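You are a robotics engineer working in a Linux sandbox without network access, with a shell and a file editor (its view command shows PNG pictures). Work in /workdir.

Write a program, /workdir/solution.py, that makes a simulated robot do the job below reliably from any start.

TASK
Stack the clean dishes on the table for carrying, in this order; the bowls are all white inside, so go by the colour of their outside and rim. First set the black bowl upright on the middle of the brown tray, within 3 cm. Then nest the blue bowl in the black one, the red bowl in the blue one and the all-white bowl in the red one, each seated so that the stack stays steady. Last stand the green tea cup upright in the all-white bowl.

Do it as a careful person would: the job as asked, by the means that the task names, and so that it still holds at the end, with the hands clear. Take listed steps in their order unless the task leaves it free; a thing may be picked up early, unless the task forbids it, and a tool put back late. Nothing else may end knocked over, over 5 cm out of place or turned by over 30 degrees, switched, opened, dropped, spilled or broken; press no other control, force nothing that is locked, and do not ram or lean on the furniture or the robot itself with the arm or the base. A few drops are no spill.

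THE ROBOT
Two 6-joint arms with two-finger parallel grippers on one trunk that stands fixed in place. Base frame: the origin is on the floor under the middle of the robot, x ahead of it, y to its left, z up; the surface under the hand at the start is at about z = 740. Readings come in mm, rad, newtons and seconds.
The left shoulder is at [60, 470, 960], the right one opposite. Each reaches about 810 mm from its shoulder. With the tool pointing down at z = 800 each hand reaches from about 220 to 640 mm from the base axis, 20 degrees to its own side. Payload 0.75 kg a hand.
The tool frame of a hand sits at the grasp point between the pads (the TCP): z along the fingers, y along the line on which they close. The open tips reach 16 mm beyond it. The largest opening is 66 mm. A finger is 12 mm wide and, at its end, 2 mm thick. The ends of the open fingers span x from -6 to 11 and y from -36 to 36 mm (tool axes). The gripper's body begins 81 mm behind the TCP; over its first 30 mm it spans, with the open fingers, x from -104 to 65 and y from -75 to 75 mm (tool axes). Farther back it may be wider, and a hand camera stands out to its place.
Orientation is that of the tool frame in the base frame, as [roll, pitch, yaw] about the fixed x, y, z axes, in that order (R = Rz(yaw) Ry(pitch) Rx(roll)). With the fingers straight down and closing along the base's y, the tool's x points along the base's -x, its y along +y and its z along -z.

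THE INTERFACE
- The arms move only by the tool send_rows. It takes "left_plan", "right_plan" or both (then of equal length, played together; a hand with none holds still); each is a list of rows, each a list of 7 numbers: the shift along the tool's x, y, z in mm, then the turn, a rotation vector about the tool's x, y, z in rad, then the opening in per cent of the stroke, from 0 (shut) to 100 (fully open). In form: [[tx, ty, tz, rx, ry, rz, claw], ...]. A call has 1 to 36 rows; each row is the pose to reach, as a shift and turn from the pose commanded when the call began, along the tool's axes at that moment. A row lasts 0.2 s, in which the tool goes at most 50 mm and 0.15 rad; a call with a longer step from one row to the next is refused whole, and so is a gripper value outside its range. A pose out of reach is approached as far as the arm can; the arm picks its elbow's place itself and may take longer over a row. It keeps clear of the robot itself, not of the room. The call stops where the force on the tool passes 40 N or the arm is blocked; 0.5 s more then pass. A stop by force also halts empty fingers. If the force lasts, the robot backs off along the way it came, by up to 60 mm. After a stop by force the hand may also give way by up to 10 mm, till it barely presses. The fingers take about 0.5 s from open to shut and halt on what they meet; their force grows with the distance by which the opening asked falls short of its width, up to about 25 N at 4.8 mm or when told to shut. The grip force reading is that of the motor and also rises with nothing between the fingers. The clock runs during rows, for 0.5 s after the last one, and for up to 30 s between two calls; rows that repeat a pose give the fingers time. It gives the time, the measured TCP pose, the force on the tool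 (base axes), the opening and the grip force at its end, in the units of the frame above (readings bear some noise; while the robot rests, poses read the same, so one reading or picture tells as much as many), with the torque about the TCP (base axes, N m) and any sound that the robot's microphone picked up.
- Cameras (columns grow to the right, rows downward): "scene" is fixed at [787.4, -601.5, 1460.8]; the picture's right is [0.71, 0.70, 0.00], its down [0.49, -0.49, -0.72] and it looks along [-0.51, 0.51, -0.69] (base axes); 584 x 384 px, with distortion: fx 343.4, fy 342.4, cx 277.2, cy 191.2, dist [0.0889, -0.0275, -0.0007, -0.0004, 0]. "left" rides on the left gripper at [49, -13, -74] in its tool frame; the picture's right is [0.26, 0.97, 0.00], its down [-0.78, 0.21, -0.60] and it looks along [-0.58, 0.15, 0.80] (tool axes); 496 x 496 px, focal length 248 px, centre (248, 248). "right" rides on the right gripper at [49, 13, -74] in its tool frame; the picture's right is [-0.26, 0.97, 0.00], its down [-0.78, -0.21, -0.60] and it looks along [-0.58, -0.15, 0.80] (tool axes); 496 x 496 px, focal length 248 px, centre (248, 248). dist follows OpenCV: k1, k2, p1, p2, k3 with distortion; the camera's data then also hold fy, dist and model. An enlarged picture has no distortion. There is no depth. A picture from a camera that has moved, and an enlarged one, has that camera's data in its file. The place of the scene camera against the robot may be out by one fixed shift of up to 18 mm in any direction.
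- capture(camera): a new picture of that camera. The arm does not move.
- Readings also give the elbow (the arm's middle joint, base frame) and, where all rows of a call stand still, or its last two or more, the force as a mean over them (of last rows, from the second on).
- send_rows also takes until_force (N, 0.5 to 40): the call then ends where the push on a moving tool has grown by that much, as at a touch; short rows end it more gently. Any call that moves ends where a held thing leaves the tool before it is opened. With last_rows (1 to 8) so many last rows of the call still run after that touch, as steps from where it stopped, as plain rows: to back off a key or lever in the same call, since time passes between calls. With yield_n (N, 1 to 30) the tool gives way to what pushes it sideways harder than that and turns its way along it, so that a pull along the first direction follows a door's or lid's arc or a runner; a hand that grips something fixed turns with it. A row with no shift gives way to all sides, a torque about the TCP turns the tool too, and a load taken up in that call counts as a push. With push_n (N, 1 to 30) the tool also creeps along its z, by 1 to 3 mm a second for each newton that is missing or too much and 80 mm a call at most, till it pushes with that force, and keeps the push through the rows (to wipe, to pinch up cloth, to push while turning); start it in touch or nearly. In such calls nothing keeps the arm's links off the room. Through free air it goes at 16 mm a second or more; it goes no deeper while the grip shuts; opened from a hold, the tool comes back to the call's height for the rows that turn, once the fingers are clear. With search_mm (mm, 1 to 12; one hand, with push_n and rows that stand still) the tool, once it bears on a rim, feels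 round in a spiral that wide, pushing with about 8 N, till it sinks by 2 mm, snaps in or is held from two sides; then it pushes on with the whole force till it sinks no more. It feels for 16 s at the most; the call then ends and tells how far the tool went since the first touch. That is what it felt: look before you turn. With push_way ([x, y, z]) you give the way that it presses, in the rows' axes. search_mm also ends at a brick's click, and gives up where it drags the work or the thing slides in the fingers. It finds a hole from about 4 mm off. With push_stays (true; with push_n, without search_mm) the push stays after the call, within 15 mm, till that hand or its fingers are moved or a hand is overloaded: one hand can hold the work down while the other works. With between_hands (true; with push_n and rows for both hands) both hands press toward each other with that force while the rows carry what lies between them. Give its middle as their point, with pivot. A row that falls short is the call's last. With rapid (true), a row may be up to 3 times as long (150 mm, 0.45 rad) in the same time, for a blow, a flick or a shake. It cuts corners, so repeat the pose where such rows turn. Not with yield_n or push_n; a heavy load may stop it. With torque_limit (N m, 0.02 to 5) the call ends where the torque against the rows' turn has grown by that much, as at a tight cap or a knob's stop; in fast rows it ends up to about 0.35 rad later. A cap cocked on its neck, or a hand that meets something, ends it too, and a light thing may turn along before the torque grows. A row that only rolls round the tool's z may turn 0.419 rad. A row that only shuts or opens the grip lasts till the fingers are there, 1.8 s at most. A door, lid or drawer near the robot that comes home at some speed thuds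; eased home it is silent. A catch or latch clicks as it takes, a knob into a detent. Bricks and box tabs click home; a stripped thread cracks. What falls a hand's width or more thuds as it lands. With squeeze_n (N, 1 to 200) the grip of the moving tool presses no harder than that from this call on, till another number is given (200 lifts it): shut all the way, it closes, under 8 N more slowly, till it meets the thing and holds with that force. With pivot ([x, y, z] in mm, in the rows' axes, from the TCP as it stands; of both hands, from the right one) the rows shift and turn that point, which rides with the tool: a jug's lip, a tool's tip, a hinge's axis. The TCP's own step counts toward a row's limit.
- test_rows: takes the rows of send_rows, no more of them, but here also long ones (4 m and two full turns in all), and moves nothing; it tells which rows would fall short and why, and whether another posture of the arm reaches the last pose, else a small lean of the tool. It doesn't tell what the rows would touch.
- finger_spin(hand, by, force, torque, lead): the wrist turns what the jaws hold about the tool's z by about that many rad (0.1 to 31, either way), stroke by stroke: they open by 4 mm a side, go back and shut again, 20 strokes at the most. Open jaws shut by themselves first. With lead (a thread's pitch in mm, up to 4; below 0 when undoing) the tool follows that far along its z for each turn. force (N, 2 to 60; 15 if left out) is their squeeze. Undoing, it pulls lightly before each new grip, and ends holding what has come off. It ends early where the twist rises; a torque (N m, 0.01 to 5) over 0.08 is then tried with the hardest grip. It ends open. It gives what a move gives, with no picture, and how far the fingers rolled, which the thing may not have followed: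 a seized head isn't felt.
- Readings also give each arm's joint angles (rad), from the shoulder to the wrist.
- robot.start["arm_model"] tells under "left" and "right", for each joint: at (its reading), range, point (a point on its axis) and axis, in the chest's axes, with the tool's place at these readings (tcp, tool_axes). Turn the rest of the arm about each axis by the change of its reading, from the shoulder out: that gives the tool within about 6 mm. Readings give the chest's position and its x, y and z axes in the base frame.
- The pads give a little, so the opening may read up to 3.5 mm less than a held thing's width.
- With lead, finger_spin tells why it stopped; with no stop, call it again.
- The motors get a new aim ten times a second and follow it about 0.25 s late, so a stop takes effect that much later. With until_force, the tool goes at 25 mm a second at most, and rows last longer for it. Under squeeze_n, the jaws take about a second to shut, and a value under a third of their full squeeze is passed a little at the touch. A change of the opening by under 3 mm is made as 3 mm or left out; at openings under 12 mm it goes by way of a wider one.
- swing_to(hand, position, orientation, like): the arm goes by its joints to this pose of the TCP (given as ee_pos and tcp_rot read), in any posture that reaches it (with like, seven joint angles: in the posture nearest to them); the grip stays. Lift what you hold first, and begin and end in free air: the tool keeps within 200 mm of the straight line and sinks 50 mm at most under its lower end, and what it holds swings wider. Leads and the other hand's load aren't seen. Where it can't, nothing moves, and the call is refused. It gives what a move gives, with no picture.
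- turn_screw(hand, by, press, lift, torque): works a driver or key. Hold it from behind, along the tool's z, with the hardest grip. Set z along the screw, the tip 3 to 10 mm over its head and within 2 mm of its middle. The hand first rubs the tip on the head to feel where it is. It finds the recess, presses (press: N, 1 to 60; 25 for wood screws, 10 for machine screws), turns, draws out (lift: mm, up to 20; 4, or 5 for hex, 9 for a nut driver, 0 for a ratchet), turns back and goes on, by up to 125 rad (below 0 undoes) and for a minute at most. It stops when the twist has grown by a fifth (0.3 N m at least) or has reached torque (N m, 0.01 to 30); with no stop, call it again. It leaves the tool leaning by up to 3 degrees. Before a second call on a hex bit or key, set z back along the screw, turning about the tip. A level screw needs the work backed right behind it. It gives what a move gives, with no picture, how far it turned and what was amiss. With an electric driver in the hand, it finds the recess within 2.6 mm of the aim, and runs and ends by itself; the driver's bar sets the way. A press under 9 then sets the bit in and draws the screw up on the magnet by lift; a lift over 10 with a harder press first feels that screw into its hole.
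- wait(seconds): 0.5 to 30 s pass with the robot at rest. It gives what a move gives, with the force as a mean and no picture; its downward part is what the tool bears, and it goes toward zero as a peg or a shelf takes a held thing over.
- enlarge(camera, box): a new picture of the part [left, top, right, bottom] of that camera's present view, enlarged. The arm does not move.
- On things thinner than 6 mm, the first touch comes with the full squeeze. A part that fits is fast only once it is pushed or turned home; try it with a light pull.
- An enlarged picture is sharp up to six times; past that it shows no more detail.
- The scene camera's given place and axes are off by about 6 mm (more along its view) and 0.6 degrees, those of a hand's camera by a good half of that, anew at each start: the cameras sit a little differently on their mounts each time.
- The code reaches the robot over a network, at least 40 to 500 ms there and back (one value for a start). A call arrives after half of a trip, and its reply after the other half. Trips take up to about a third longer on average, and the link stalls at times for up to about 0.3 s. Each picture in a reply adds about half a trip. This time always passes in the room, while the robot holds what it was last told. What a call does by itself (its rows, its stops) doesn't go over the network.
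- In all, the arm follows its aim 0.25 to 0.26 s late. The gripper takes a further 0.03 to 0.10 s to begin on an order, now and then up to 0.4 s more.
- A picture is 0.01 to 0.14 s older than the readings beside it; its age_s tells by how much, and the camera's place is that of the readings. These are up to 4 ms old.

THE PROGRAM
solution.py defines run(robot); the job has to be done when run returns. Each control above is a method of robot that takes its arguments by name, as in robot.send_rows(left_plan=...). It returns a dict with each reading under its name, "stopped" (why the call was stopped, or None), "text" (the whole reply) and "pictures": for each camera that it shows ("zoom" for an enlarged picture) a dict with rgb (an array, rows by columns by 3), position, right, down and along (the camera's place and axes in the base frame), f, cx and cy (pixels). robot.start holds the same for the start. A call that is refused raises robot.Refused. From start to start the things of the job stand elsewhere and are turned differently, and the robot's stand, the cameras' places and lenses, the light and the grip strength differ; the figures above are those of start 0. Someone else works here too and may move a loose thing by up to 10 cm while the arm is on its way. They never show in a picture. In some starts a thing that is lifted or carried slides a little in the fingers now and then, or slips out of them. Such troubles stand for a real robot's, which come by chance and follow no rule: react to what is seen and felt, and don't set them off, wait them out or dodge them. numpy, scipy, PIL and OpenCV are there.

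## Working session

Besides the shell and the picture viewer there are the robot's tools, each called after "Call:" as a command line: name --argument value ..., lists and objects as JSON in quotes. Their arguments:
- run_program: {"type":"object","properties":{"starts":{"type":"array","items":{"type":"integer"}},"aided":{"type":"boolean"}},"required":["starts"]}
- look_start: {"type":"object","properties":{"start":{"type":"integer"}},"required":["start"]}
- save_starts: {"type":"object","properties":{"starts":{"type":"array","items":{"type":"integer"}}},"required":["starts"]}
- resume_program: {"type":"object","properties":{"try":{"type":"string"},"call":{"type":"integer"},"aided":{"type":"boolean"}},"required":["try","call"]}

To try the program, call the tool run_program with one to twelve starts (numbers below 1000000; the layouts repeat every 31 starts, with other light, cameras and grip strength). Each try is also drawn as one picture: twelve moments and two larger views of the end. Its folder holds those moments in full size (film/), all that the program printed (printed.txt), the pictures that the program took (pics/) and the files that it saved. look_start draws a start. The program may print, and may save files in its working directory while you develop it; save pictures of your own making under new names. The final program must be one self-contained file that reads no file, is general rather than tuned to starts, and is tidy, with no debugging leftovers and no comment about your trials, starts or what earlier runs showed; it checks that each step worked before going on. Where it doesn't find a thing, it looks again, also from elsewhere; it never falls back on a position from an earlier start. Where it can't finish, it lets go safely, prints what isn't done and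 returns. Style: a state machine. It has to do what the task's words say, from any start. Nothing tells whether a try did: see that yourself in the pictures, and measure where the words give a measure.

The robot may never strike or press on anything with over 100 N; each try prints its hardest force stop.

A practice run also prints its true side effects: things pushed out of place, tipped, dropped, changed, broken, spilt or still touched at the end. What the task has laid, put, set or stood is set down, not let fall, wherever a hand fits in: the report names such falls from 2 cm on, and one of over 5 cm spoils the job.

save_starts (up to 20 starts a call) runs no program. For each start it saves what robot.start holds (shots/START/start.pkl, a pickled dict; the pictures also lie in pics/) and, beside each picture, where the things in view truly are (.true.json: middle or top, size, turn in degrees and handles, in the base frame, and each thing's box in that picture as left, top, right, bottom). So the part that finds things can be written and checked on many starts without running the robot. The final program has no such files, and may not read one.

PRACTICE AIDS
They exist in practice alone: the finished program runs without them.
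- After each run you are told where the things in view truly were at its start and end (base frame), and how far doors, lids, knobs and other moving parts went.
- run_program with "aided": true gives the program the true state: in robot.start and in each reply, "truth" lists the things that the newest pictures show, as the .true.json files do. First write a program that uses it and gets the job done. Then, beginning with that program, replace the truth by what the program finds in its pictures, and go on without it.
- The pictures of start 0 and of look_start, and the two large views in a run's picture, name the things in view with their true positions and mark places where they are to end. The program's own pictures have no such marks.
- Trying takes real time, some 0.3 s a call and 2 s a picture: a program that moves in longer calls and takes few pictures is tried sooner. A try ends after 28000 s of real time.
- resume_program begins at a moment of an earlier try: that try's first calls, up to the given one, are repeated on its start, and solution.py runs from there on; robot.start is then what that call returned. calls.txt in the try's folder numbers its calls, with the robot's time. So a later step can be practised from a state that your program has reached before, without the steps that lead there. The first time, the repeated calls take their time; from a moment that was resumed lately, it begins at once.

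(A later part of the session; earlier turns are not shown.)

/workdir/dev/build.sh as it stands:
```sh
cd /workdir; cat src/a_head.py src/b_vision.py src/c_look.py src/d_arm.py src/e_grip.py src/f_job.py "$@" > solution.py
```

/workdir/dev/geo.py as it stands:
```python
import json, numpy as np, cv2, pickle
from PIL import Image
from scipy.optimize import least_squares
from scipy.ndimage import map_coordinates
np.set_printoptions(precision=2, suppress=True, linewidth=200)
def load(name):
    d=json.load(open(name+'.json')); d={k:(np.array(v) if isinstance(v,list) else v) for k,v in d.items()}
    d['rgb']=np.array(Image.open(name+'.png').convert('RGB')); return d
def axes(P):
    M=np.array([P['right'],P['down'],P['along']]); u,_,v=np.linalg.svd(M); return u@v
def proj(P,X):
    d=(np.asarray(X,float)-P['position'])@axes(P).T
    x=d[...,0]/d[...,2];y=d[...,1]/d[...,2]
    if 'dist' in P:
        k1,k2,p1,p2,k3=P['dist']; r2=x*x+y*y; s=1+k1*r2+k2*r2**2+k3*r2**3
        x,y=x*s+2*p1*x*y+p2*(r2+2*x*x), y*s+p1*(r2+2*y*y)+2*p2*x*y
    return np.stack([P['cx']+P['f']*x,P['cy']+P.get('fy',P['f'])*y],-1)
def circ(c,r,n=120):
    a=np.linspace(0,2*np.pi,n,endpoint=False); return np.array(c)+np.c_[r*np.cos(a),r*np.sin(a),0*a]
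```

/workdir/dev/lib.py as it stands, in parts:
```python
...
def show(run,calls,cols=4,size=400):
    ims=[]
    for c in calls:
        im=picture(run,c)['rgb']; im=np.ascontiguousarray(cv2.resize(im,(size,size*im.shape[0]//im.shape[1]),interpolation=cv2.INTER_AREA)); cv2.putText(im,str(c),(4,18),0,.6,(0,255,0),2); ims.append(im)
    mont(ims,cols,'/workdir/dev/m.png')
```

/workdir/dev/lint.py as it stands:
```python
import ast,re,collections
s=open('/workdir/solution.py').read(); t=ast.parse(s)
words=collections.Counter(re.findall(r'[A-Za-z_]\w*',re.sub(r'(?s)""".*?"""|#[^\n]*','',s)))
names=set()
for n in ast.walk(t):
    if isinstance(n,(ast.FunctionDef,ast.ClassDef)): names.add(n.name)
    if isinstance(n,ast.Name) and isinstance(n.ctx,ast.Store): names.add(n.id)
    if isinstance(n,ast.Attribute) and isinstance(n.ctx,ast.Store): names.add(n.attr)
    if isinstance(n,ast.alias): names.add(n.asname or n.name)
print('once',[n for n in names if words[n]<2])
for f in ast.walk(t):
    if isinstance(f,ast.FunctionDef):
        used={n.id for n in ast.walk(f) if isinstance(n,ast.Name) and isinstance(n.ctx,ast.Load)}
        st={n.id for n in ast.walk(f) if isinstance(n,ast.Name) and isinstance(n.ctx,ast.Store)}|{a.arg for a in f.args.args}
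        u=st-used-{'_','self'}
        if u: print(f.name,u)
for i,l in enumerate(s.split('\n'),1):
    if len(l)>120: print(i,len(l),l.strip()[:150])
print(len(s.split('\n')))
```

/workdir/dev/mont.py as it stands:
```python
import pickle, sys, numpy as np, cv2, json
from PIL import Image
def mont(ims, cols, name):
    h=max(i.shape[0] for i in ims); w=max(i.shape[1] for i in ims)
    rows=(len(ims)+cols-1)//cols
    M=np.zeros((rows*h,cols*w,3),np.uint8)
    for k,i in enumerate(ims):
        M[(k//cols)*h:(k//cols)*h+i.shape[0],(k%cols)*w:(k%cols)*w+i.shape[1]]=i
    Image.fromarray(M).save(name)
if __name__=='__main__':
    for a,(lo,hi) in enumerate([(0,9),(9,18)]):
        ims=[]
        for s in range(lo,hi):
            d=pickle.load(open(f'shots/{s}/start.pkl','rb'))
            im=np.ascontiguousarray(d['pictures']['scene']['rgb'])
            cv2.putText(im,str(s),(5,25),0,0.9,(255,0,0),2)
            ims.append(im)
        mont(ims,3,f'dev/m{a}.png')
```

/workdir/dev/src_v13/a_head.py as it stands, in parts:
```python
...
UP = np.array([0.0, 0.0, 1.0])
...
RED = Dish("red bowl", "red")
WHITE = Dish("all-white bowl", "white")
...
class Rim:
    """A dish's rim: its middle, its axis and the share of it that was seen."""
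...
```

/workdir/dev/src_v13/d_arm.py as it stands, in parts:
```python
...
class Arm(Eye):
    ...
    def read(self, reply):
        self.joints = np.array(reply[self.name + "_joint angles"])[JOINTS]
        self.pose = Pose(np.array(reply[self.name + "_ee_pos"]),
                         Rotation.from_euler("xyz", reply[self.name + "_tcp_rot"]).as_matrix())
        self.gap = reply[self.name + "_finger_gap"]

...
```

Call:
run_program --starts '[341,342,343,344,345,346,347,348,349,350]' --aided true

```text
start 341: the program ran to its end; ended at 565 s after 306 calls; force stops 0; side effects: none; picture: runs/055_start341/film.png
truly, at the start (base frame, mm): rice bowl middle [258.0, 183.0, 771.0], turned -6.0 degrees; guest room tray middle [336.0, -81.0, 750.0], turned -87.0 degrees; rice bowl middle [310.0, -345.0, 771.0], turned 21.0 degrees; rice bowl middle [443.0, 195.0, 771.0], turned 141.0 degrees; rice bowl middle [555.0, -348.0, 771.0], turned -180.0 degrees; tea cup middle [595.0, -159.0, 778.0], turned -111.0 degrees
truly, at the end (base frame, mm): rice bowl middle [338.0, -75.0, 775.0], turned 56.0 degrees; guest room tray middle [336.0, -81.0, 750.0], turned -87.0 degrees; rice bowl middle [338.0, -74.0, 796.0], turned 149.0 degrees; rice bowl middle [338.0, -74.0, 810.0], turned -175.0 degrees; rice bowl middle [338.0, -75.0, 823.0], turned 77.0 degrees; tea cup middle [337.0, -73.0, 841.0], turned -65.0 degrees
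MISHAP red 0.29
@104 Setback: a move was stopped (practice mishap).
@128 Setback: a move was stopped (stopped in row 9 (left hand): the held thing left the tool; the commanded pose is now the measured one).
MISHAP white 0.43
@194 Setback: a move was stopped (practice mishap).
Done: the four bowls are nested on the tray and the cup stands in the top one.

start 342: the program ran to its end; ended at 417 s after 295 calls; force stops 0; side effects: none; picture: runs/055_start342/film.png
truly, at the start (base frame, mm): rice bowl middle [244.0, 105.0, 771.0], turned -162.0 degrees; guest room tray middle [350.0, -142.0, 750.0], turned -90.0 degrees; rice bowl middle [320.0, -395.0, 771.0], turned 13.0 degrees; rice bowl middle [384.0, 106.0, 771.0], turned 142.0 degrees; rice bowl middle [559.0, -391.0, 771.0], turned 54.0 degrees; tea cup middle [607.0, -228.0, 778.0], turned -8.0 degrees; drink can middle [670.0, 100.0, 801.0], turned -60.0 degrees
truly, at the end (base frame, mm): rice bowl middle [356.0, -138.0, 775.0], turned -176.0 degrees; guest room tray middle [352.0, -138.0, 750.0], turned -90.0 degrees; rice bowl middle [357.0, -138.0, 796.0], turned 98.0 degrees; rice bowl middle [357.0, -138.0, 809.0], turned 134.0 degrees; rice bowl middle [356.0, -138.0, 823.0], turned -10.0 degrees; tea cup middle [356.0, -137.0, 841.0], turned 19.0 degrees
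@36 Setback: the black bowl is off the tray's middle.
@73 Setback: the fingers don't get round the blue bowl's rim.
MISHAP red 0.4
@134 Setback: a move was stopped (practice mishap).
MISHAP white 0.27
@198 Setback: a move was stopped (practice mishap).
Done: the four bowls are nested on the tray and the cup stands in the top one.

start 343: the program ran to its end; ended at 630 s after 331 calls; force stops 0; side effects: none; picture: runs/055_start343/film.png
truly, at the start (base frame, mm): rice bowl middle [275.0, 237.0, 771.0], turned -141.0 degrees; guest room tray middle [358.0, -52.0, 750.0], turned -94.0 degrees; rice bowl middle [334.0, -349.0, 771.0], turned 76.0 degrees; rice bowl middle [468.0, 229.0, 771.0], turned -143.0 degrees; rice bowl middle [511.0, -300.0, 771.0], turned 75.0 degrees; tea cup middle [620.0, -117.0, 778.0], turned 78.0 degrees; drink can middle [720.0, 150.0, 801.0], turned -60.0 degrees
truly, at the end (base frame, mm): rice bowl middle [367.0, -58.0, 775.0], turned -74.0 degrees; guest room tray middle [357.0, -52.0, 750.0], turned -94.0 degrees; rice bowl middle [367.0, -57.0, 796.0], turned -161.0 degrees; rice bowl middle [367.0, -58.0, 818.0], turned -142.0 degrees; rice bowl middle [367.0, -58.0, 837.0], turned 138.0 degrees; tea cup middle [367.0, -56.0, 855.0], turned -40.0 degrees
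MISHAP red 0.23
@107 Setback: a move was stopped (practice mishap).
MISHAP white 0.42
@189 Setback: a move was stopped (practice mishap).
@247 Setback: a move was stopped (stopped in row 10 (right hand): the held thing left the tool; the commanded pose is now the measured one).
@276 Setback: a move was stopped (stopped in row 5 (left hand): the held thing left the tool; the commanded pose is now the measured one).
Done: the four bowls are nested on the tray and the cup stands in the top one.

start 344: the program ran to its end; ended at 362 s after 249 calls; force stops 0; side effects: none; picture: runs/055_start344/film.png
truly, at the start (base frame, mm): rice bowl middle [383.0, 276.0, 771.0], turned -100.0 degrees; guest room tray middle [334.0, -58.0, 750.0], turned 100.0 degrees; rice bowl middle [340.0, -295.0, 771.0], turned -90.0 degrees; rice bowl middle [599.0, 120.0, 771.0], turned -90.0 degrees; rice bowl middle [586.0, -216.0, 771.0], turned -4.0 degrees; tea cup middle [561.0, -24.0, 778.0], turned 70.0 degrees
truly, at the end (base frame, mm): rice bowl middle [342.0, -62.0, 775.0], turned -13.0 degrees; guest room tray middle [334.0, -58.0, 750.0], turned 100.0 degrees; rice bowl middle [342.0, -62.0, 795.0], turned 34.0 degrees; rice bowl middle [342.0, -62.0, 816.0], turned -121.0 degrees; rice bowl middle [342.0, -62.0, 837.0], turned -36.0 degrees; tea cup middle [342.0, -62.0, 855.0], turned 140.0 degrees
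MISHAP red 0.37
@106 Setback: a move was stopped (practice mishap).
MISHAP white 0.27
@167 Setback: a move was stopped (practice mishap).
Done: the four bowls are nested on the tray and the cup stands in the top one.

start 345: the program ran to its end; ended at 377 s after 242 calls; force stops 0; side effects: none; picture: runs/055_start345/film.png
truly, at the start (base frame, mm): rice bowl middle [315.0, 346.0, 771.0], turned -174.0 degrees; guest room tray middle [325.0, 47.0, 750.0], turned -93.0 degrees; rice bowl middle [310.0, -235.0, 771.0], turned -79.0 degrees; rice bowl middle [614.0, 279.0, 771.0], turned 131.0 degrees; rice bowl middle [492.0, -206.0, 771.0], turned -20.0 degrees; tea cup middle [576.0, 104.0, 778.0], turned -89.0 degrees
truly, at the end (base frame, mm): rice bowl middle [329.0, 39.0, 775.0], turned 98.0 degrees; guest room tray middle [326.0, 46.0, 750.0], turned -93.0 degrees; rice bowl middle [329.0, 39.0, 788.0], turned 26.0 degrees; rice bowl middle [329.0, 39.0, 810.0], turned 118.0 degrees; rice bowl middle [329.0, 39.0, 823.0], turned 82.0 degrees; tea cup middle [328.0, 39.0, 841.0], turned 179.0 degrees
MISHAP red 0.29
@104 Setback: a move was stopped (practice mishap).
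MISHAP white 0.33
@164 Setback: a move was stopped (practice mishap).
Done: the four bowls are nested on the tray and the cup stands in the top one.

start 346: the program ran to its end; ended at 445 s after 293 calls; force stops 0; side effects: none; picture: runs/055_start346/film.png
truly, at the start (base frame, mm): rice bowl middle [263.0, 190.0, 771.0], turned -86.0 degrees; guest room tray middle [319.0, -100.0, 750.0], turned -90.0 degrees; rice bowl middle [288.0, -339.0, 771.0], turned 69.0 degrees; rice bowl middle [425.0, 168.0, 771.0], turned -46.0 degrees; rice bowl middle [477.0, -393.0, 771.0], turned -19.0 degrees; tea cup middle [618.0, -172.0, 778.0], turned 108.0 degrees; drink can middle [720.0, 100.0, 801.0], turned -60.0 degrees
truly, at the end (base frame, mm): rice bowl middle [321.0, -103.0, 775.0], turned -42.0 degrees; guest room tray middle [319.0, -100.0, 750.0], turned -90.0 degrees; rice bowl middle [321.0, -103.0, 795.0], turned -176.0 degrees; rice bowl middle [321.0, -103.0, 808.0], turned -104.0 degrees; rice bowl middle [321.0, -103.0, 821.0], turned 76.0 degrees; tea cup middle [321.0, -102.0, 839.0], turned 160.0 degrees
@60 Setback: the fingers don't get round the blue bowl's rim.
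MISHAP red 0.44
@125 Setback: a move was stopped (practice mishap).
MISHAP white 0.39
@188 Setback: a move was stopped (practice mishap).
@210 Setback: a move was stopped (stopped in row 12 (right hand): the held thing left the tool; the commanded pose is now the measured one).
Done: the four bowls are nested on the tray and the cup stands in the top one.

start 347: the program ran to its end; ended at 407 s after 256 calls; force stops 0; side effects: none; picture: runs/055_start347/film.png
truly, at the start (base frame, mm): rice bowl middle [276.0, 376.0, 771.0], turned 63.0 degrees; guest room tray middle [318.0, 100.0, 750.0], turned -90.0 degrees; rice bowl middle [283.0, -185.0, 771.0], turned 123.0 degrees; rice bowl middle [565.0, 275.0, 771.0], turned 155.0 degrees; rice bowl middle [506.0, -26.0, 771.0], turned -65.0 degrees; tea cup middle [583.0, 132.0, 778.0], turned 153.0 degrees
truly, at the end (base frame, mm): rice bowl middle [317.0, 92.0, 775.0], turned -136.0 degrees; guest room tray middle [318.0, 100.0, 750.0], turned -90.0 degrees; rice bowl middle [317.0, 92.0, 788.0], turned 80.0 degrees; rice bowl middle [317.0, 91.0, 807.0], turned 145.0 degrees; rice bowl middle [317.0, 92.0, 828.0], turned -53.0 degrees; tea cup middle [316.0, 91.0, 846.0], turned 103.0 degrees
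MISHAP red 0.3
@107 Setback: a move was stopped (practice mishap).
MISHAP white 0.37
@169 Setback: a move was stopped (practice mishap).
Done: the four bowls are nested on the tray and the cup stands in the top one.

start 348: the program ran to its end; ended at 440 s after 268 calls; force stops 0; side effects: none; picture: runs/055_start348/film.png
truly, at the start (base frame, mm): rice bowl middle [274.0, 271.0, 771.0], turned -172.0 degrees; guest room tray middle [296.0, -38.0, 750.0], turned 87.0 degrees; rice bowl middle [368.0, -284.0, 771.0], turned 56.0 degrees; rice bowl middle [485.0, 254.0, 771.0], turned 142.0 degrees; rice bowl middle [521.0, -291.0, 771.0], turned 176.0 degrees; tea cup middle [545.0, -82.0, 778.0], turned 143.0 degrees; drink can middle [670.0, 200.0, 801.0], turned -60.0 degrees
truly, at the end (base frame, mm): rice bowl middle [302.0, -42.0, 775.0], turned -56.0 degrees; guest room tray middle [296.0, -38.0, 750.0], turned 87.0 degrees; rice bowl middle [302.0, -42.0, 788.0], turned 160.0 degrees; rice bowl middle [302.0, -43.0, 808.0], turned 169.0 degrees; rice bowl middle [301.0, -42.0, 829.0], turned -142.0 degrees; tea cup middle [301.0, -41.0, 847.0], turned -172.0 degrees
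@13 Setback: the fingers don't get round the black bowl's rim.
MISHAP red 0.21
@121 Setback: a move was stopped (practice mishap).
MISHAP white 0.32
@188 Setback: a move was stopped (practice mishap).
Done: the four bowls are nested on the tray and the cup stands in the top one.

start 349: the program ran to its end; ended at 699 s after 476 calls; force stops 0; side effects: none; picture: runs/055_start349/film.png
truly, at the start (base frame, mm): rice bowl middle [303.0, 398.0, 771.0], turned -83.0 degrees; guest room tray middle [359.0, 174.0, 750.0], turned 8.0 degrees; rice bowl middle [329.0, -124.0, 771.0], turned -2.0 degrees; rice bowl middle [533.0, 402.0, 771.0], turned -166.0 degrees; rice bowl middle [597.0, -151.0, 771.0], turned 80.0 degrees; tea cup middle [677.0, 191.0, 778.0], turned 126.0 degrees; drink can middle [670.0, 350.0, 801.0], turned -60.0 degrees
truly, at the end (base frame, mm): rice bowl middle [368.0, 174.0, 775.0], turned -34.0 degrees; guest room tray middle [359.0, 182.0, 750.0], turned 7.0 degrees; rice bowl middle [368.0, 173.0, 795.0], turned -58.0 degrees; rice bowl middle [368.0, 173.0, 817.0], turned 134.0 degrees; rice bowl middle [368.0, 173.0, 830.0], turned 134.0 degrees; tea cup middle [368.0, 173.0, 848.0], turned 54.0 degrees
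@19 Setback: a move was stopped (stopped in row 16 (left hand): the held thing left the tool; the commanded pose is now the measured one).
@92 Setback: a move was stopped (stopped in row 15 (left hand): the held thing left the tool; the commanded pose is now the measured one).
@142 Setback: the stack is off the tray's middle.
@149 Setback: the blue bowl can't go straight to its place.
@180 Setback: the stack is off the tray's middle.
MISHAP red 0.35
@326 Setback: a move was stopped (practice mishap).
MISHAP white 0.33
@393 Setback: a move was stopped (practice mishap).
Done: the four bowls are nested on the tray and the cup stands in the top one.

start 350: the program ran to its end; ended at 457 s after 247 calls; force stops 0; side effects: none; picture: runs/055_start350/film.png
truly, at the start (base frame, mm): rice bowl middle [397.0, 177.0, 771.0], turned -170.0 degrees; guest room tray middle [321.0, -87.0, 750.0], turned -92.0 degrees; rice bowl middle [341.0, -338.0, 771.0], turned 162.0 degrees; rice bowl middle [590.0, 165.0, 771.0], turned 111.0 degrees; rice bowl middle [641.0, -285.0, 771.0], turned -151.0 degrees; tea cup middle [594.0, -118.0, 778.0], turned -143.0 degrees; drink can middle [720.0, 100.0, 801.0], turned -60.0 degrees
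truly, at the end (base frame, mm): rice bowl middle [320.0, -88.0, 775.0], turned 105.0 degrees; guest room tray middle [321.0, -87.0, 750.0], turned -91.0 degrees; rice bowl middle [320.0, -88.0, 788.0], turned 105.0 degrees; rice bowl middle [320.0, -88.0, 801.0], turned 69.0 degrees; rice bowl middle [320.0, -88.0, 815.0], turned -111.0 degrees; tea cup middle [320.0, -86.0, 833.0], turned -88.0 degrees
MISHAP red 0.36
@103 Setback: a move was stopped (practice mishap).
MISHAP white 0.42
@163 Setback: a move was stopped (practice mishap).
Done: the four bowls are nested on the tray and the cup stands in the top one.
```

```bash
cd /workdir && grep -H "lying" runs/055*/trace.txt | sed 's/runs.055_start//; s/.trace.txt//' | cut -c1-200; sed -n '/SETBACK a move/,/REACH/p' runs/055_start350/trace.txt | cut -c1-200 | head -40
```

```text
341:   #143 lying red at [409. 127. 800.] ['[439. 158. 798.] n[ 27. -75.  60.] s0.96'] 0.2s TRUE [431 183 778]t52y138
341:   #208 lying white at [ 519. -243.  800.] [] 3.2s TRUE [ 495 -284  778]t52y-95
341:   #210 lying white at [540. 110. 800.] [] 0.7s TRUE 
341:   #212 lying white at [ 540. -110.  800.] [] 2.8s TRUE [ 595 -159  778]t0y-111
341:   #214 lying white at [540. 330. 800.] [] 0.7s TRUE 
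341:   #216 lying white at [ 540. -330.  800.] [] 2.8s TRUE [ 495 -284  778]t52y-95
341:   #218 lying white at [330. 110. 800.] [] 0.6s TRUE 
341:   #220 lying white at [ 330. -110.  800.] [] 2.4s TRUE [338 -75 810]t1y-175 [338 -75 796]t1y149
341:   #222 lying white at [330. 330. 800.] [] 0.7s TRUE 
341:   #224 lying white at [ 330. -330.  800.] [] 2.5s TRUE 
341:   #227 lying white at [ 519. -243.  800.] [] 2.4s TRUE [ 495 -284  778]t52y-95
341:   #230 lying white at [ 519. -243.  800.] ['[ 451. -298.  788.] n[-75. -19.  64.] s0.88'] 0.2s TRUE [ 495 -284  778]t52y-95
342:   #214 lying white at [ 566. -381.  800.] ['[ 583. -342.  797.] n[30. 73. 61.] s0.67'] 3.2s TRUE [ 570 -350  778]t52y1
343:   #122 lying red at [468. 198. 800.] ['[483. 173. 796.] n[ 53. -15.  84.] s0.97', '[483. 171. 796.] n[ 15. -77.  62.] s0.97'] 0.2s TRUE [466 196 778]t52y-145
343:   #125 lying red at [483. 173. 796.] [] 1.3s TRUE [466 196 778]t52y-145
343:   #128 lying red at [483. 173. 796.] [] 1.9s TRUE [466 196 778]t52y-145
343:   #131 lying red at [483. 173. 796.] [] 3.7s TRUE [466 196 778]t52y-145
343:   #134 lying red at [483. 173. 796.] ['[483. 181. 806.] n[ 10. -82.  57.] s0.92'] 0.5s TRUE [466 196 778]t52y-145
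343:   #263 lying green at [377. -59. 894.] ['[475. -27. 783.] n[-83.  39.  40.] s0.82'] 4.6s TRUE [501 -43 776]t64y122
343:   #291 lying green at [377. -59. 894.] [] 2.0s TRUE [367 -58 837]t2y138 [367 -58 818]t1y-142
343:   #293 lying green at [455. -40. 800.] ['[ 555. -196.  775.] n[ 52. -85.   5.] s0.00'] 0.9s TRUE [ 527 -160  771]t87y-151
349:   #34 lying black at [357. 188. 800.] ['[382. 205. 802.] n[ 23. -73.  64.] s0.93', '[383. 205. 802.] n[ 45. -70.  55.] s0.92'] 0.3s TRUE [373 230 782]t50y-55
349:   #37 lying black at [382. 205. 802.] ['[386. 218. 800.] n[ 19. -76.  62.] s0.90'] 0.4s TRUE [373 230 782]t50y-55
349:   #343 lying red at [523. 341. 800.] ['[594. 368. 798.] n[ 76. -23.  61.] s0.93'] 0.3s TRUE [570 380 778]t52y-130
   SETBACK a move was stopped (practice mishap)
RECOVER #103 t179
SURVEY #105 t184
   #109 find_dishes red [565. 121. 798.] d[ -7.  -6. -18.] n0.8 s1.00  TRUE [579 146 771]t0y105
   #110 find_dishes white [ 628. -308.  803.] d[ -4. -14. -13.] n0.8 s0.91  TRUE [ 641 -285  771]t0y-151
   #111 find_dishes green [ 580. -144.  813.] d[ -6. -12. -16.] n0.6 s0.96  TRUE [ 594 -118  778]t0y-143
   #113 stack_fault blue [ 310. -111.  825.] d[2. 2. 3.] n0.7 s0.88  TRUE [319 -89 788]t0y105 [319 -89 775]t0y105
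CHOOSE #113 t192
    red left az 145/113 f-1 p0.00 c0.0 tray [ 306.9 -115.1  760. ] cans [array([720.,  96., 862.])] shift [ 0.  0. -4.]
WATCH #113 t192
   #116 find_stack blue [326. -88. 825.] d[ 3.  3. -4.] n3.5 s0.92  TRUE [319 -89 788]t0y105 [319 -89 775]t0y105
REACH #116 t202
   SETBACK a move was stopped (practice mishap)
RECOVER #163 t296
SURVEY #165 t300
   #169 find_dishes white [ 625. -305.  802.] d[ -2. -13. -13.] n0.8 s0.90  TRUE [ 638 -281  771]t0y-149
   #170 find_dishes green [ 580. -143.  815.] d[ -5. -13. -15.] n0.3 s0.97  TRUE [ 594 -118  778]t0y-143
   #172 stack_fault red [ 308. -113.  835.] d[0. 0. 1.] n1.1 s0.88  TRUE [319 -89 801]t0y69 [319 -89 788]t0y105
CHOOSE #172 t309
    white right az -164/-125 f1 p0.00 c0.3 tray [ 306.9 -115.1  760. ] cans [array([720.,  96., 862.])] shift [ 0.  0. -4.]
WATCH #172 t309
   #175 find_stack red [314. -85. 830.] d[ 0. -0. -1.] n1.0 s0.95  TRUE [319 -89 801]t0y69 [319 -89 788]t0y105
REACH #175 t317
```

Call:
save_starts --starts '[341,342,343,349]'

```text
shots/341: start.pkl, pics/000_scene.true.json, pics/000_right.true.json, pics/000_left.true.json
shots/342: start.pkl, pics/000_scene.true.json, pics/000_right.true.json, pics/000_left.true.json
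shots/343: start.pkl, pics/000_scene.true.json, pics/000_right.true.json, pics/000_left.true.json
shots/349: start.pkl, pics/000_scene.true.json, pics/000_right.true.json, pics/000_left.true.json
```

```bash
cd /workdir && for p in "341 143" "342 214" "343 122" "349 343"; do set -- $p; echo == $1; grep -B9 "#$2 lying" runs/055_start$1/trace.txt | grep "SURVEY\|stack_fault" | cut -c1-120; grep -m1 -o "shift.*" runs/055_start$1/trace.txt; done
cat > dev/res.py <<'EOF'
CASES={341:(131,RED,2,[338,-75,826],[409,127]),342:(200,WHITE,3,[357,-138,839],[566,-381]),343:(109,RED,2,[367,-58,826],[468,198]),349:(328,RED,2,[368,173,825],[523,341])}
S=int(open('/workdir/dev/case').read())
RESUME=(S,CASES[S][0],0.,np.array(CASES[S][3],float),CASES[S][2])
def HOOK(job,log):
    d=CASES[S][1]; job.fallen={d}; job.dish=d; job.loose={d:Rim(np.r_[CASES[S][4],800.],UP)}
    bp=best_plan
    def forced(arms,dish,source,*a):
        if source.tilt<.1: job.failure='test ends'; job.choose=job.report; job.setbacks=99; raise SystemExit
        return None
    globals()['best_plan']=forced
    run0=job.run
    def r():
        try: run0()
        except SystemExit: pass
    job.run=r
EOF
python - <<'EOF'
s=open('/workdir/dev/res.py').read().replace("int(open('/workdir/dev/case').read())","341")
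open('/workdir/dev/res.py','w').write(s)
EOF
sh dev/build.sh dev/trace.py dev/res.py
```

```text
== 341
SURVEY #130 t231
   #141 stack_fault blue [343. -80. 827.] d[3. 1. 2.] n1.8 s0.83  TRUE [339 -78 796]t1y146 [338 -79 775]t0y54
shift [ 0.   0.  -3.7]
== 342
SURVEY #200 t283
   #212 stack_fault red [ 363. -153.  842.] d[ 1. -0.  1.] n1.5 s0.83  TRUE [ 356 -139  810]t1y134 [ 356 -139  796]t1y98
shift [ 0.   0.  -0.6]
== 343
SURVEY #109 t192
   #120 stack_fault blue [378. -59. 829.] d[ 1. -1.  1.] n0.7 s0.83  TRUE [367 -57 796]t1y-161 [366 -58 775]t0y-74
shift [ 0.   0.  -5.2]
== 349
SURVEY #328 t456
   #341 stack_fault blue [371. 168. 828.] d[ 0. -0.  0.] n0.6 s0.67  TRUE [368 174 796]t1y-58 [368 174 775]t0y-35
shift [  0.    0.  -19.2]
```

```bash
cd /workdir && cat > dev/res.py <<'EOF'
CASES={341:(130,RED,2,[338,-75,826],[409,127],231,-3.7),342:(200,WHITE,3,[357,-138,839],[566,-381],283,-.6),343:(109,RED,2,[367,-58,826],[468,198],192,-5.2),349:(328,RED,2,[368,173,825],[523,341],456,-19.2)}
run_=run
def run(robot):
    global S,RESUME
    S=min(CASES,key=lambda s:abs(CASES[s][5]-robot.start['t']))
    RESUME=(S,CASES[S][0],CASES[S][6],np.array(CASES[S][3],float),CASES[S][2]); run_(robot)
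class End(Exception): pass
def HOOK(job,log):
    d=CASES[S][1]; job.fallen={d}; job.dish=d; job.loose={d:Rim(np.r_[CASES[S][4],800.],UP)}
    def forced(arms,dish,source,*a):
        if source.tilt<.1: raise End
        return None
    globals()['best_plan']=forced
    run0=job.run
    def r():
        try: run0()
        except End: print('upright')
    job.run=r
EOF
sh dev/build.sh dev/trace.py dev/res.py; python -c "import ast;ast.parse(open('solution.py').read())"
```

```text
(no output)
```

Call:
resume_program --try "055_start343" --call 109 --aided true

```text
start 343: the program ran to its end; ended at 254 s after 30 calls; force stops 0; side effects: none; picture: runs/057_start343/film.png
truly, at the start (base frame, mm): rice bowl middle [275.0, 237.0, 771.0], turned -141.0 degrees; guest room tray middle [358.0, -52.0, 750.0], turned -94.0 degrees; rice bowl middle [334.0, -349.0, 771.0], turned 76.0 degrees; rice bowl middle [468.0, 229.0, 771.0], turned -143.0 degrees; rice bowl middle [511.0, -300.0, 771.0], turned 75.0 degrees; tea cup middle [620.0, -117.0, 778.0], turned 78.0 degrees; drink can middle [720.0, 150.0, 801.0], turned -60.0 degrees
truly, at the end (base frame, mm): rice bowl middle [366.0, -58.0, 775.0], turned -74.0 degrees; guest room tray middle [358.0, -52.0, 750.0], turned -94.0 degrees; rice bowl middle [367.0, -57.0, 796.0], turned -161.0 degrees; rice bowl middle [460.0, 228.0, 771.0], turned -133.0 degrees; rice bowl middle [511.0, -300.0, 771.0], turned 75.0 degrees; tea cup middle [620.0, -117.0, 778.0], turned 78.0 degrees
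@126 Setback: the red bowl lies on its side, hard to take.
upright
```

Call:
resume_program --try "055_start342" --call 200 --aided true

```text
start 342: the program ran to its end; ended at 326 s after 27 calls; force stops 0; side effects: none; picture: runs/058_start342/film.png
truly, at the start (base frame, mm): rice bowl middle [244.0, 105.0, 771.0], turned -162.0 degrees; guest room tray middle [350.0, -142.0, 750.0], turned -90.0 degrees; rice bowl middle [320.0, -395.0, 771.0], turned 13.0 degrees; rice bowl middle [384.0, 106.0, 771.0], turned 142.0 degrees; rice bowl middle [559.0, -391.0, 771.0], turned 54.0 degrees; tea cup middle [607.0, -228.0, 778.0], turned -8.0 degrees; drink can middle [670.0, 100.0, 801.0], turned -60.0 degrees
truly, at the end (base frame, mm): rice bowl middle [356.0, -139.0, 775.0], turned -176.0 degrees; guest room tray middle [352.0, -138.0, 750.0], turned -90.0 degrees; rice bowl middle [356.0, -139.0, 796.0], turned 98.0 degrees; rice bowl middle [356.0, -139.0, 810.0], turned 134.0 degrees; rice bowl middle [557.0, -381.0, 771.0], turned 12.0 degrees; tea cup middle [607.0, -228.0, 778.0], turned -8.0 degrees
@215 Setback: the all-white bowl lies on its side, hard to take.
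upright
```

Call:
resume_program --try "055_start349" --call 328 --aided true

```text
start 349: the program ran to its end; ended at 500 s after 27 calls; force stops 0; side effects: none; picture: runs/059_start349/film.png
truly, at the start (base frame, mm): rice bowl middle [303.0, 398.0, 771.0], turned -83.0 degrees; guest room tray middle [359.0, 174.0, 750.0], turned 8.0 degrees; rice bowl middle [329.0, -124.0, 771.0], turned -2.0 degrees; rice bowl middle [533.0, 402.0, 771.0], turned -166.0 degrees; rice bowl middle [597.0, -151.0, 771.0], turned 80.0 degrees; tea cup middle [677.0, 191.0, 778.0], turned 126.0 degrees; drink can middle [670.0, 350.0, 801.0], turned -60.0 degrees
truly, at the end (base frame, mm): rice bowl middle [368.0, 174.0, 775.0], turned -35.0 degrees; guest room tray middle [359.0, 182.0, 750.0], turned 7.0 degrees; rice bowl middle [368.0, 174.0, 796.0], turned -58.0 degrees; rice bowl middle [538.0, 389.0, 771.0], turned -142.0 degrees; rice bowl middle [597.0, -151.0, 771.0], turned 80.0 degrees; tea cup middle [677.0, 191.0, 778.0], turned 126.0 degrees
@343 Setback: the red bowl lies on its side, hard to take.
upright
```

Call:
resume_program --try "055_start341" --call 130 --aided true

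```text
start 341: the program ran to its end; ended at 281 s after 26 calls; force stops 0; side effects: none; picture: runs/060_start341/film.png
truly, at the start (base frame, mm): rice bowl middle [258.0, 183.0, 771.0], turned -6.0 degrees; guest room tray middle [336.0, -81.0, 750.0], turned -87.0 degrees; rice bowl middle [310.0, -345.0, 771.0], turned 21.0 degrees; rice bowl middle [443.0, 195.0, 771.0], turned 141.0 degrees; rice bowl middle [555.0, -348.0, 771.0], turned -180.0 degrees; tea cup middle [595.0, -159.0, 778.0], turned -111.0 degrees
truly, at the end (base frame, mm): rice bowl middle [338.0, -79.0, 775.0], turned 54.0 degrees; guest room tray middle [336.0, -81.0, 750.0], turned -87.0 degrees; rice bowl middle [339.0, -78.0, 796.0], turned 146.0 degrees; rice bowl middle [420.0, 214.0, 771.0], turned 126.0 degrees; rice bowl middle [555.0, -348.0, 771.0], turned -180.0 degrees; tea cup middle [595.0, -159.0, 778.0], turned -111.0 degrees
@144 Setback: the red bowl lies on its side, hard to take.
upright
```

```bash
cd /workdir && diff -rq src dev/src_v13; sh dev/build.sh; python dev/lint.py; awk 'length>120' solution.py; wc -l solution.py; grep -n -i "trace\|mishap\|truth\|open(\|RESUME" solution.py; tail -4 solution.py; cp solution.py dev/final_v13.py; md5sum solution.py
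```

```text
once ['__matmul__']
view {'picture'}
pose {'dish'}
1916
1915 solution.py


def run(robot):
    Job(robot).run()
f3a210b02936f141fe2054bae28de8d1  solution.py
```

Call:
run_program --starts '[2016,2017,2018,2019,2020,2021,2022,2023,2024,2025,2026,2027]' --aided false

```text
start 2016: the program ran to its end; ended at 376 s after 225 calls; force stops 0; side effects: none; picture: runs/061_start2016/film.png
truly, at the start (base frame, mm): rice bowl middle [244.0, 105.0, 771.0], turned -162.0 degrees; guest room tray middle [350.0, -142.0, 750.0], turned -90.0 degrees; rice bowl middle [320.0, -395.0, 771.0], turned 13.0 degrees; rice bowl middle [384.0, 106.0, 771.0], turned 142.0 degrees; rice bowl middle [559.0, -391.0, 771.0], turned 54.0 degrees; tea cup middle [607.0, -228.0, 778.0], turned -8.0 degrees; drink can middle [670.0, 100.0, 801.0], turned -60.0 degrees
truly, at the end (base frame, mm): rice bowl middle [354.0, -140.0, 775.0], turned -109.0 degrees; guest room tray middle [350.0, -142.0, 750.0], turned -90.0 degrees; rice bowl middle [354.0, -140.0, 793.0], turned 137.0 degrees; rice bowl middle [354.0, -140.0, 814.0], turned -163.0 degrees; rice bowl middle [354.0, -140.0, 832.0], turned 155.0 degrees; tea cup middle [354.0, -139.0, 850.0], turned 18.0 degrees
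Setback: the fingers don't get round the red bowl's rim.
Done: the four bowls are nested on the tray and the cup stands in the top one.

start 2017: the program ran to its end; ended at 326 s after 210 calls; force stops 0; side effects: none; picture: runs/061_start2017/film.png
truly, at the start (base frame, mm): rice bowl middle [275.0, 237.0, 771.0], turned -141.0 degrees; guest room tray middle [358.0, -52.0, 750.0], turned -94.0 degrees; rice bowl middle [334.0, -349.0, 771.0], turned 76.0 degrees; rice bowl middle [468.0, 229.0, 771.0], turned -143.0 degrees; rice bowl middle [511.0, -300.0, 771.0], turned 75.0 degrees; tea cup middle [620.0, -117.0, 778.0], turned 78.0 degrees; desk bell middle [746.0, -310.0, 771.0], turned -90.0 degrees
truly, at the end (base frame, mm): rice bowl middle [368.0, -48.0, 775.0], turned 83.0 degrees; guest room tray middle [358.0, -52.0, 750.0], turned -94.0 degrees; rice bowl middle [368.0, -48.0, 788.0], turned -169.0 degrees; rice bowl middle [368.0, -48.0, 810.0], turned 137.0 degrees; rice bowl middle [368.0, -47.0, 831.0], turned 41.0 degrees; tea cup middle [366.0, -47.0, 849.0], turned 149.0 degrees
Done: the four bowls are nested on the tray and the cup stands in the top one.

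start 2018: the program ran to its end; ended at 288 s after 212 calls; force stops 0; side effects: none; picture: runs/061_start2018/film.png
truly, at the start (base frame, mm): rice bowl middle [383.0, 276.0, 771.0], turned -100.0 degrees; guest room tray middle [334.0, -58.0, 750.0], turned 100.0 degrees; rice bowl middle [340.0, -295.0, 771.0], turned -90.0 degrees; rice bowl middle [599.0, 120.0, 771.0], turned -90.0 degrees; rice bowl middle [586.0, -216.0, 771.0], turned -4.0 degrees; tea cup middle [561.0, -24.0, 778.0], turned 70.0 degrees; drink can middle [720.0, 200.0, 801.0], turned -60.0 degrees
truly, at the end (base frame, mm): rice bowl middle [338.0, -63.0, 775.0], turned 144.0 degrees; guest room tray middle [334.0, -58.0, 750.0], turned 100.0 degrees; rice bowl middle [338.0, -63.0, 788.0], turned 0.0 degrees; rice bowl middle [338.0, -63.0, 809.0], turned -119.0 degrees; rice bowl middle [338.0, -63.0, 828.0], turned 34.0 degrees; tea cup middle [337.0, -62.0, 846.0], turned 143.0 degrees
Setback: the fingers don't get round the black bowl's rim.
Done: the four bowls are nested on the tray and the cup stands in the top one.

start 2019: the program ran to its end; ended at 300 s after 204 calls; force stops 0; side effects: none; picture: runs/061_start2019/film.png
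truly, at the start (base frame, mm): rice bowl middle [315.0, 346.0, 771.0], turned -174.0 degrees; guest room tray middle [325.0, 47.0, 750.0], turned -93.0 degrees; rice bowl middle [310.0, -235.0, 771.0], turned -79.0 degrees; rice bowl middle [614.0, 279.0, 771.0], turned 131.0 degrees; rice bowl middle [492.0, -206.0, 771.0], turned -20.0 degrees; tea cup middle [576.0, 104.0, 778.0], turned -89.0 degrees
truly, at the end (base frame, mm): rice bowl middle [326.0, 47.0, 775.0], turned 93.0 degrees; guest room tray middle [325.0, 47.0, 750.0], turned -93.0 degrees; rice bowl middle [326.0, 47.0, 788.0], turned 21.0 degrees; rice bowl middle [326.0, 47.0, 801.0], turned 93.0 degrees; rice bowl middle [326.0, 47.0, 821.0], turned 47.0 degrees; tea cup middle [327.0, 46.0, 839.0], turned -143.0 degrees
Done: the four bowls are nested on the tray and the cup stands in the top one.

start 2020: the program ran to its end; ended at 679 s after 264 calls; force stops 0; side effects: bowl tipped; bowl was dropped, not set down; picture: runs/061_start2020/film.png
truly, at the start (base frame, mm): rice bowl middle [263.0, 190.0, 771.0], turned -86.0 degrees; guest room tray middle [319.0, -100.0, 750.0], turned -90.0 degrees; rice bowl middle [288.0, -339.0, 771.0], turned 69.0 degrees; rice bowl middle [425.0, 168.0, 771.0], turned -46.0 degrees; rice bowl middle [477.0, -393.0, 771.0], turned -19.0 degrees; tea cup middle [618.0, -172.0, 778.0], turned 108.0 degrees; drink can middle [720.0, 100.0, 801.0], turned -60.0 degrees
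truly, at the end (base frame, mm): rice bowl middle [-349.0, 809.0, 38.0], turned -30.0 degrees; guest room tray middle [319.0, -100.0, 750.0], turned -90.0 degrees; rice bowl middle [288.0, -339.0, 771.0], turned 69.0 degrees; rice bowl middle [425.0, 168.0, 771.0], turned -46.0 degrees; rice bowl middle [477.0, -393.0, 771.0], turned -19.0 degrees; tea cup middle [618.0, -172.0, 778.0], turned 108.0 degrees
Setback: a move was stopped (stopped in row 8 (left hand): the held thing left the tool; the commanded pose is now the measured one).
Setback: the black bowl isn't to be seen.
Setback: the black bowl isn't to be seen.
Not done, as the black bowl isn't to be seen: black bowl, blue bowl, red bowl, all-white bowl, green tea cup not stacked.

start 2021: the program ran to its end; ended at 418 s after 277 calls; force stops 0; side effects: none; picture: runs/061_start2021/film.png
truly, at the start (base frame, mm): rice bowl middle [276.0, 376.0, 771.0], turned 63.0 degrees; guest room tray middle [318.0, 100.0, 750.0], turned -90.0 degrees; rice bowl middle [283.0, -185.0, 771.0], turned 123.0 degrees; rice bowl middle [565.0, 275.0, 771.0], turned 155.0 degrees; rice bowl middle [506.0, -26.0, 771.0], turned -65.0 degrees; tea cup middle [583.0, 132.0, 778.0], turned 153.0 degrees; drink can middle [720.0, 300.0, 801.0], turned -60.0 degrees
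truly, at the end (base frame, mm): rice bowl middle [314.0, 98.0, 775.0], turned 50.0 degrees; guest room tray middle [318.0, 100.0, 750.0], turned -90.0 degrees; rice bowl middle [314.0, 98.0, 788.0], turned 86.0 degrees; rice bowl middle [314.0, 98.0, 810.0], turned -4.0 degrees; rice bowl middle [314.0, 97.0, 831.0], turned -52.0 degrees; tea cup middle [314.0, 97.0, 850.0], turned 66.0 degrees
Setback: a move was stopped (stopped in row 7 (left hand): the held thing left the tool; the commanded pose is now the measured one).
Setback: a move was stopped (stopped in row 10 (left hand): the held thing left the tool; the commanded pose is now the measured one).
Setback: the green tea cup isn't seated.
Done: the four bowls are nested on the tray and the cup stands in the top one.

start 2022: the program ran to its end; ended at 298 s after 211 calls; force stops 0; side effects: none; picture: runs/061_start2022/film.png
truly, at the start (base frame, mm): rice bowl middle [274.0, 271.0, 771.0], turned -172.0 degrees; guest room tray middle [296.0, -38.0, 750.0], turned 87.0 degrees; rice bowl middle [368.0, -284.0, 771.0], turned 56.0 degrees; rice bowl middle [485.0, 254.0, 771.0], turned 142.0 degrees; rice bowl middle [521.0, -291.0, 771.0], turned 176.0 degrees; tea cup middle [545.0, -82.0, 778.0], turned 143.0 degrees; drink can middle [670.0, 200.0, 801.0], turned -60.0 degrees
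truly, at the end (base frame, mm): rice bowl middle [298.0, -43.0, 775.0], turned -123.0 degrees; guest room tray middle [296.0, -38.0, 750.0], turned 87.0 degrees; rice bowl middle [298.0, -43.0, 796.0], turned 152.0 degrees; rice bowl middle [298.0, -43.0, 809.0], turned 44.0 degrees; rice bowl middle [298.0, -43.0, 823.0], turned -100.0 degrees; tea cup middle [298.0, -42.0, 841.0], turned -136.0 degrees
Setback: the fingers don't get round the black bowl's rim.
Done: the four bowls are nested on the tray and the cup stands in the top one.

start 2023: the program ran to its end; ended at 339 s after 212 calls; force stops 0; side effects: none; picture: runs/061_start2023/film.png
truly, at the start (base frame, mm): rice bowl middle [303.0, 398.0, 771.0], turned -83.0 degrees; guest room tray middle [359.0, 174.0, 750.0], turned 8.0 degrees; rice bowl middle [329.0, -124.0, 771.0], turned -2.0 degrees; rice bowl middle [533.0, 402.0, 771.0], turned -166.0 degrees; rice bowl middle [597.0, -151.0, 771.0], turned 80.0 degrees; tea cup middle [677.0, 191.0, 778.0], turned 126.0 degrees; drink can middle [670.0, 350.0, 801.0], turned -60.0 degrees
truly, at the end (base frame, mm): rice bowl middle [367.0, 175.0, 775.0], turned -37.0 degrees; guest room tray middle [359.0, 174.0, 750.0], turned 8.0 degrees; rice bowl middle [368.0, 175.0, 796.0], turned 14.0 degrees; rice bowl middle [368.0, 175.0, 810.0], turned -130.0 degrees; rice bowl middle [367.0, 174.0, 831.0], turned 168.0 degrees; tea cup middle [368.0, 174.0, 849.0], turned 8.0 degrees
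Setback: the green tea cup is farther off than it seemed.
Done: the four bowls are nested on the tray and the cup stands in the top one.

start 2024: the program ran to its end; ended at 345 s after 215 calls; force stops 0; side effects: none; picture: runs/061_start2024/film.png
truly, at the start (base frame, mm): rice bowl middle [397.0, 177.0, 771.0], turned -170.0 degrees; guest room tray middle [321.0, -87.0, 750.0], turned -92.0 degrees; rice bowl middle [341.0, -338.0, 771.0], turned 162.0 degrees; rice bowl middle [590.0, 165.0, 771.0], turned 111.0 degrees; rice bowl middle [641.0, -285.0, 771.0], turned -151.0 degrees; tea cup middle [594.0, -118.0, 778.0], turned -143.0 degrees; drink can middle [720.0, 100.0, 801.0], turned -60.0 degrees
truly, at the end (base frame, mm): rice bowl middle [321.0, -89.0, 775.0], turned 100.0 degrees; guest room tray middle [321.0, -87.0, 750.0], turned -92.0 degrees; rice bowl middle [321.0, -89.0, 788.0], turned -116.0 degrees; rice bowl middle [321.0, -89.0, 801.0], turned 64.0 degrees; rice bowl middle [321.0, -89.0, 815.0], turned -80.0 degrees; tea cup middle [321.0, -88.0, 833.0], turned -62.0 degrees
Setback: the fingers don't get round the all-white bowl's rim.
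Done: the four bowls are nested on the tray and the cup stands in the top one.

start 2025: the program ran to its end; ended at 318 s after 213 calls; force stops 0; side effects: none; picture: runs/061_start2025/film.png
truly, at the start (base frame, mm): rice bowl middle [298.0, 211.0, 771.0], turned -91.0 degrees; guest room tray middle [380.0, -72.0, 750.0], turned -2.0 degrees; rice bowl middle [399.0, -323.0, 771.0], turned -168.0 degrees; rice bowl middle [550.0, 196.0, 771.0], turned 132.0 degrees; rice bowl middle [627.0, -250.0, 771.0], turned 179.0 degrees; tea cup middle [628.0, -84.0, 778.0], turned 178.0 degrees
truly, at the end (base frame, mm): rice bowl middle [386.0, -79.0, 775.0], turned 168.0 degrees; guest room tray middle [380.0, -72.0, 750.0], turned -2.0 degrees; rice bowl middle [386.0, -79.0, 788.0], turned -84.0 degrees; rice bowl middle [386.0, -79.0, 801.0], turned 96.0 degrees; rice bowl middle [386.0, -79.0, 815.0], turned -156.0 degrees; tea cup middle [386.0, -78.0, 833.0], turned -117.0 degrees
Done: the four bowls are nested on the tray and the cup stands in the top one.

start 2026: the program ran to its end; ended at 392 s after 218 calls; force stops 0; side effects: none; picture: runs/061_start2026/film.png
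truly, at the start (base frame, mm): rice bowl middle [309.0, 161.0, 771.0], turned -165.0 degrees; guest room tray middle [287.0, -72.0, 750.0], turned 89.0 degrees; rice bowl middle [295.0, -379.0, 771.0], turned 108.0 degrees; rice bowl middle [504.0, 96.0, 771.0], turned 33.0 degrees; rice bowl middle [500.0, -401.0, 771.0], turned -174.0 degrees; tea cup middle [508.0, -204.0, 778.0], turned -127.0 degrees
truly, at the end (base frame, mm): rice bowl middle [286.0, -76.0, 775.0], turned -128.0 degrees; guest room tray middle [287.0, -72.0, 750.0], turned 89.0 degrees; rice bowl middle [287.0, -76.0, 793.0], turned -99.0 degrees; rice bowl middle [286.0, -76.0, 806.0], turned 9.0 degrees; rice bowl middle [286.0, -76.0, 820.0], turned -99.0 degrees; tea cup middle [286.0, -74.0, 838.0], turned -93.0 degrees
Setback: the fingers don't get round the all-white bowl's rim.
Done: the four bowls are nested on the tray and the cup stands in the top one.

start 2027: the program ran to its end; ended at 394 s after 218 calls; force stops 0; side effects: none; picture: runs/061_start2027/film.png
truly, at the start (base frame, mm): rice bowl middle [300.0, 219.0, 771.0], turned 77.0 degrees; guest room tray middle [314.0, -38.0, 750.0], turned -82.0 degrees; rice bowl middle [313.0, -323.0, 771.0], turned 26.0 degrees; rice bowl middle [541.0, 119.0, 771.0], turned -172.0 degrees; rice bowl middle [571.0, -281.0, 771.0], turned 90.0 degrees; tea cup middle [590.0, -154.0, 778.0], turned 71.0 degrees; drink can middle [720.0, 150.0, 801.0], turned -60.0 degrees; desk bell middle [726.0, -310.0, 771.0], turned -90.0 degrees
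truly, at the end (base frame, mm): rice bowl middle [319.0, -43.0, 775.0], turned 106.0 degrees; guest room tray middle [314.0, -38.0, 750.0], turned -82.0 degrees; rice bowl middle [319.0, -43.0, 788.0], turned -38.0 degrees; rice bowl middle [319.0, -43.0, 809.0], turned 167.0 degrees; rice bowl middle [319.0, -43.0, 829.0], turned 105.0 degrees; tea cup middle [320.0, -42.0, 847.0], turned 127.0 degrees
Setback: the fingers don't get round the black bowl's rim.
Done: the four bowls are nested on the tray and the cup stands in the top one.
```

```bash
cd /workdir && md5sum solution.py && sed -n 1,26p runs/061_start2020/calls.txt | tr '\n' ';'; cat > dev/t90.py <<'EOF'
exec(open('/workdir/dev/lib.py').read())
calls=[int(l.split()[0]) for l in open('runs/061_start2020/calls.txt') if l.split()[-1]=='capture'][:8]
show('061_start2020',calls,4,330)
EOF
python dev/t90.py
```

```text
f3a210b02936f141fe2054bae28de8d1  solution.py
1 4.9 s send_rows;2 9.4 s send_rows;3 9.6 s capture;4 10.4 s enlarge;5 10.9 s enlarge;6 11.4 s enlarge;7 11.9 s enlarge;8 12.9 s enlarge;9 13.8 s enlarge;10 18.2 s send_rows;11 18.4 s capture;12 21.6 s send_rows;13 21.8 s capture;14 24.0 s send_rows;15 24.2 s capture;16 26.6 s send_rows;17 28.3 s send_rows;18 28.5 s capture;19 33.8 s send_rows;20 35.9 s send_rows;21 38.0 s send_rows;22 41.8 s send_rows;23 42.0 s capture;24 42.8 s enlarge;25 43.8 s enlarge;26 44.5 s enlarge;
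```

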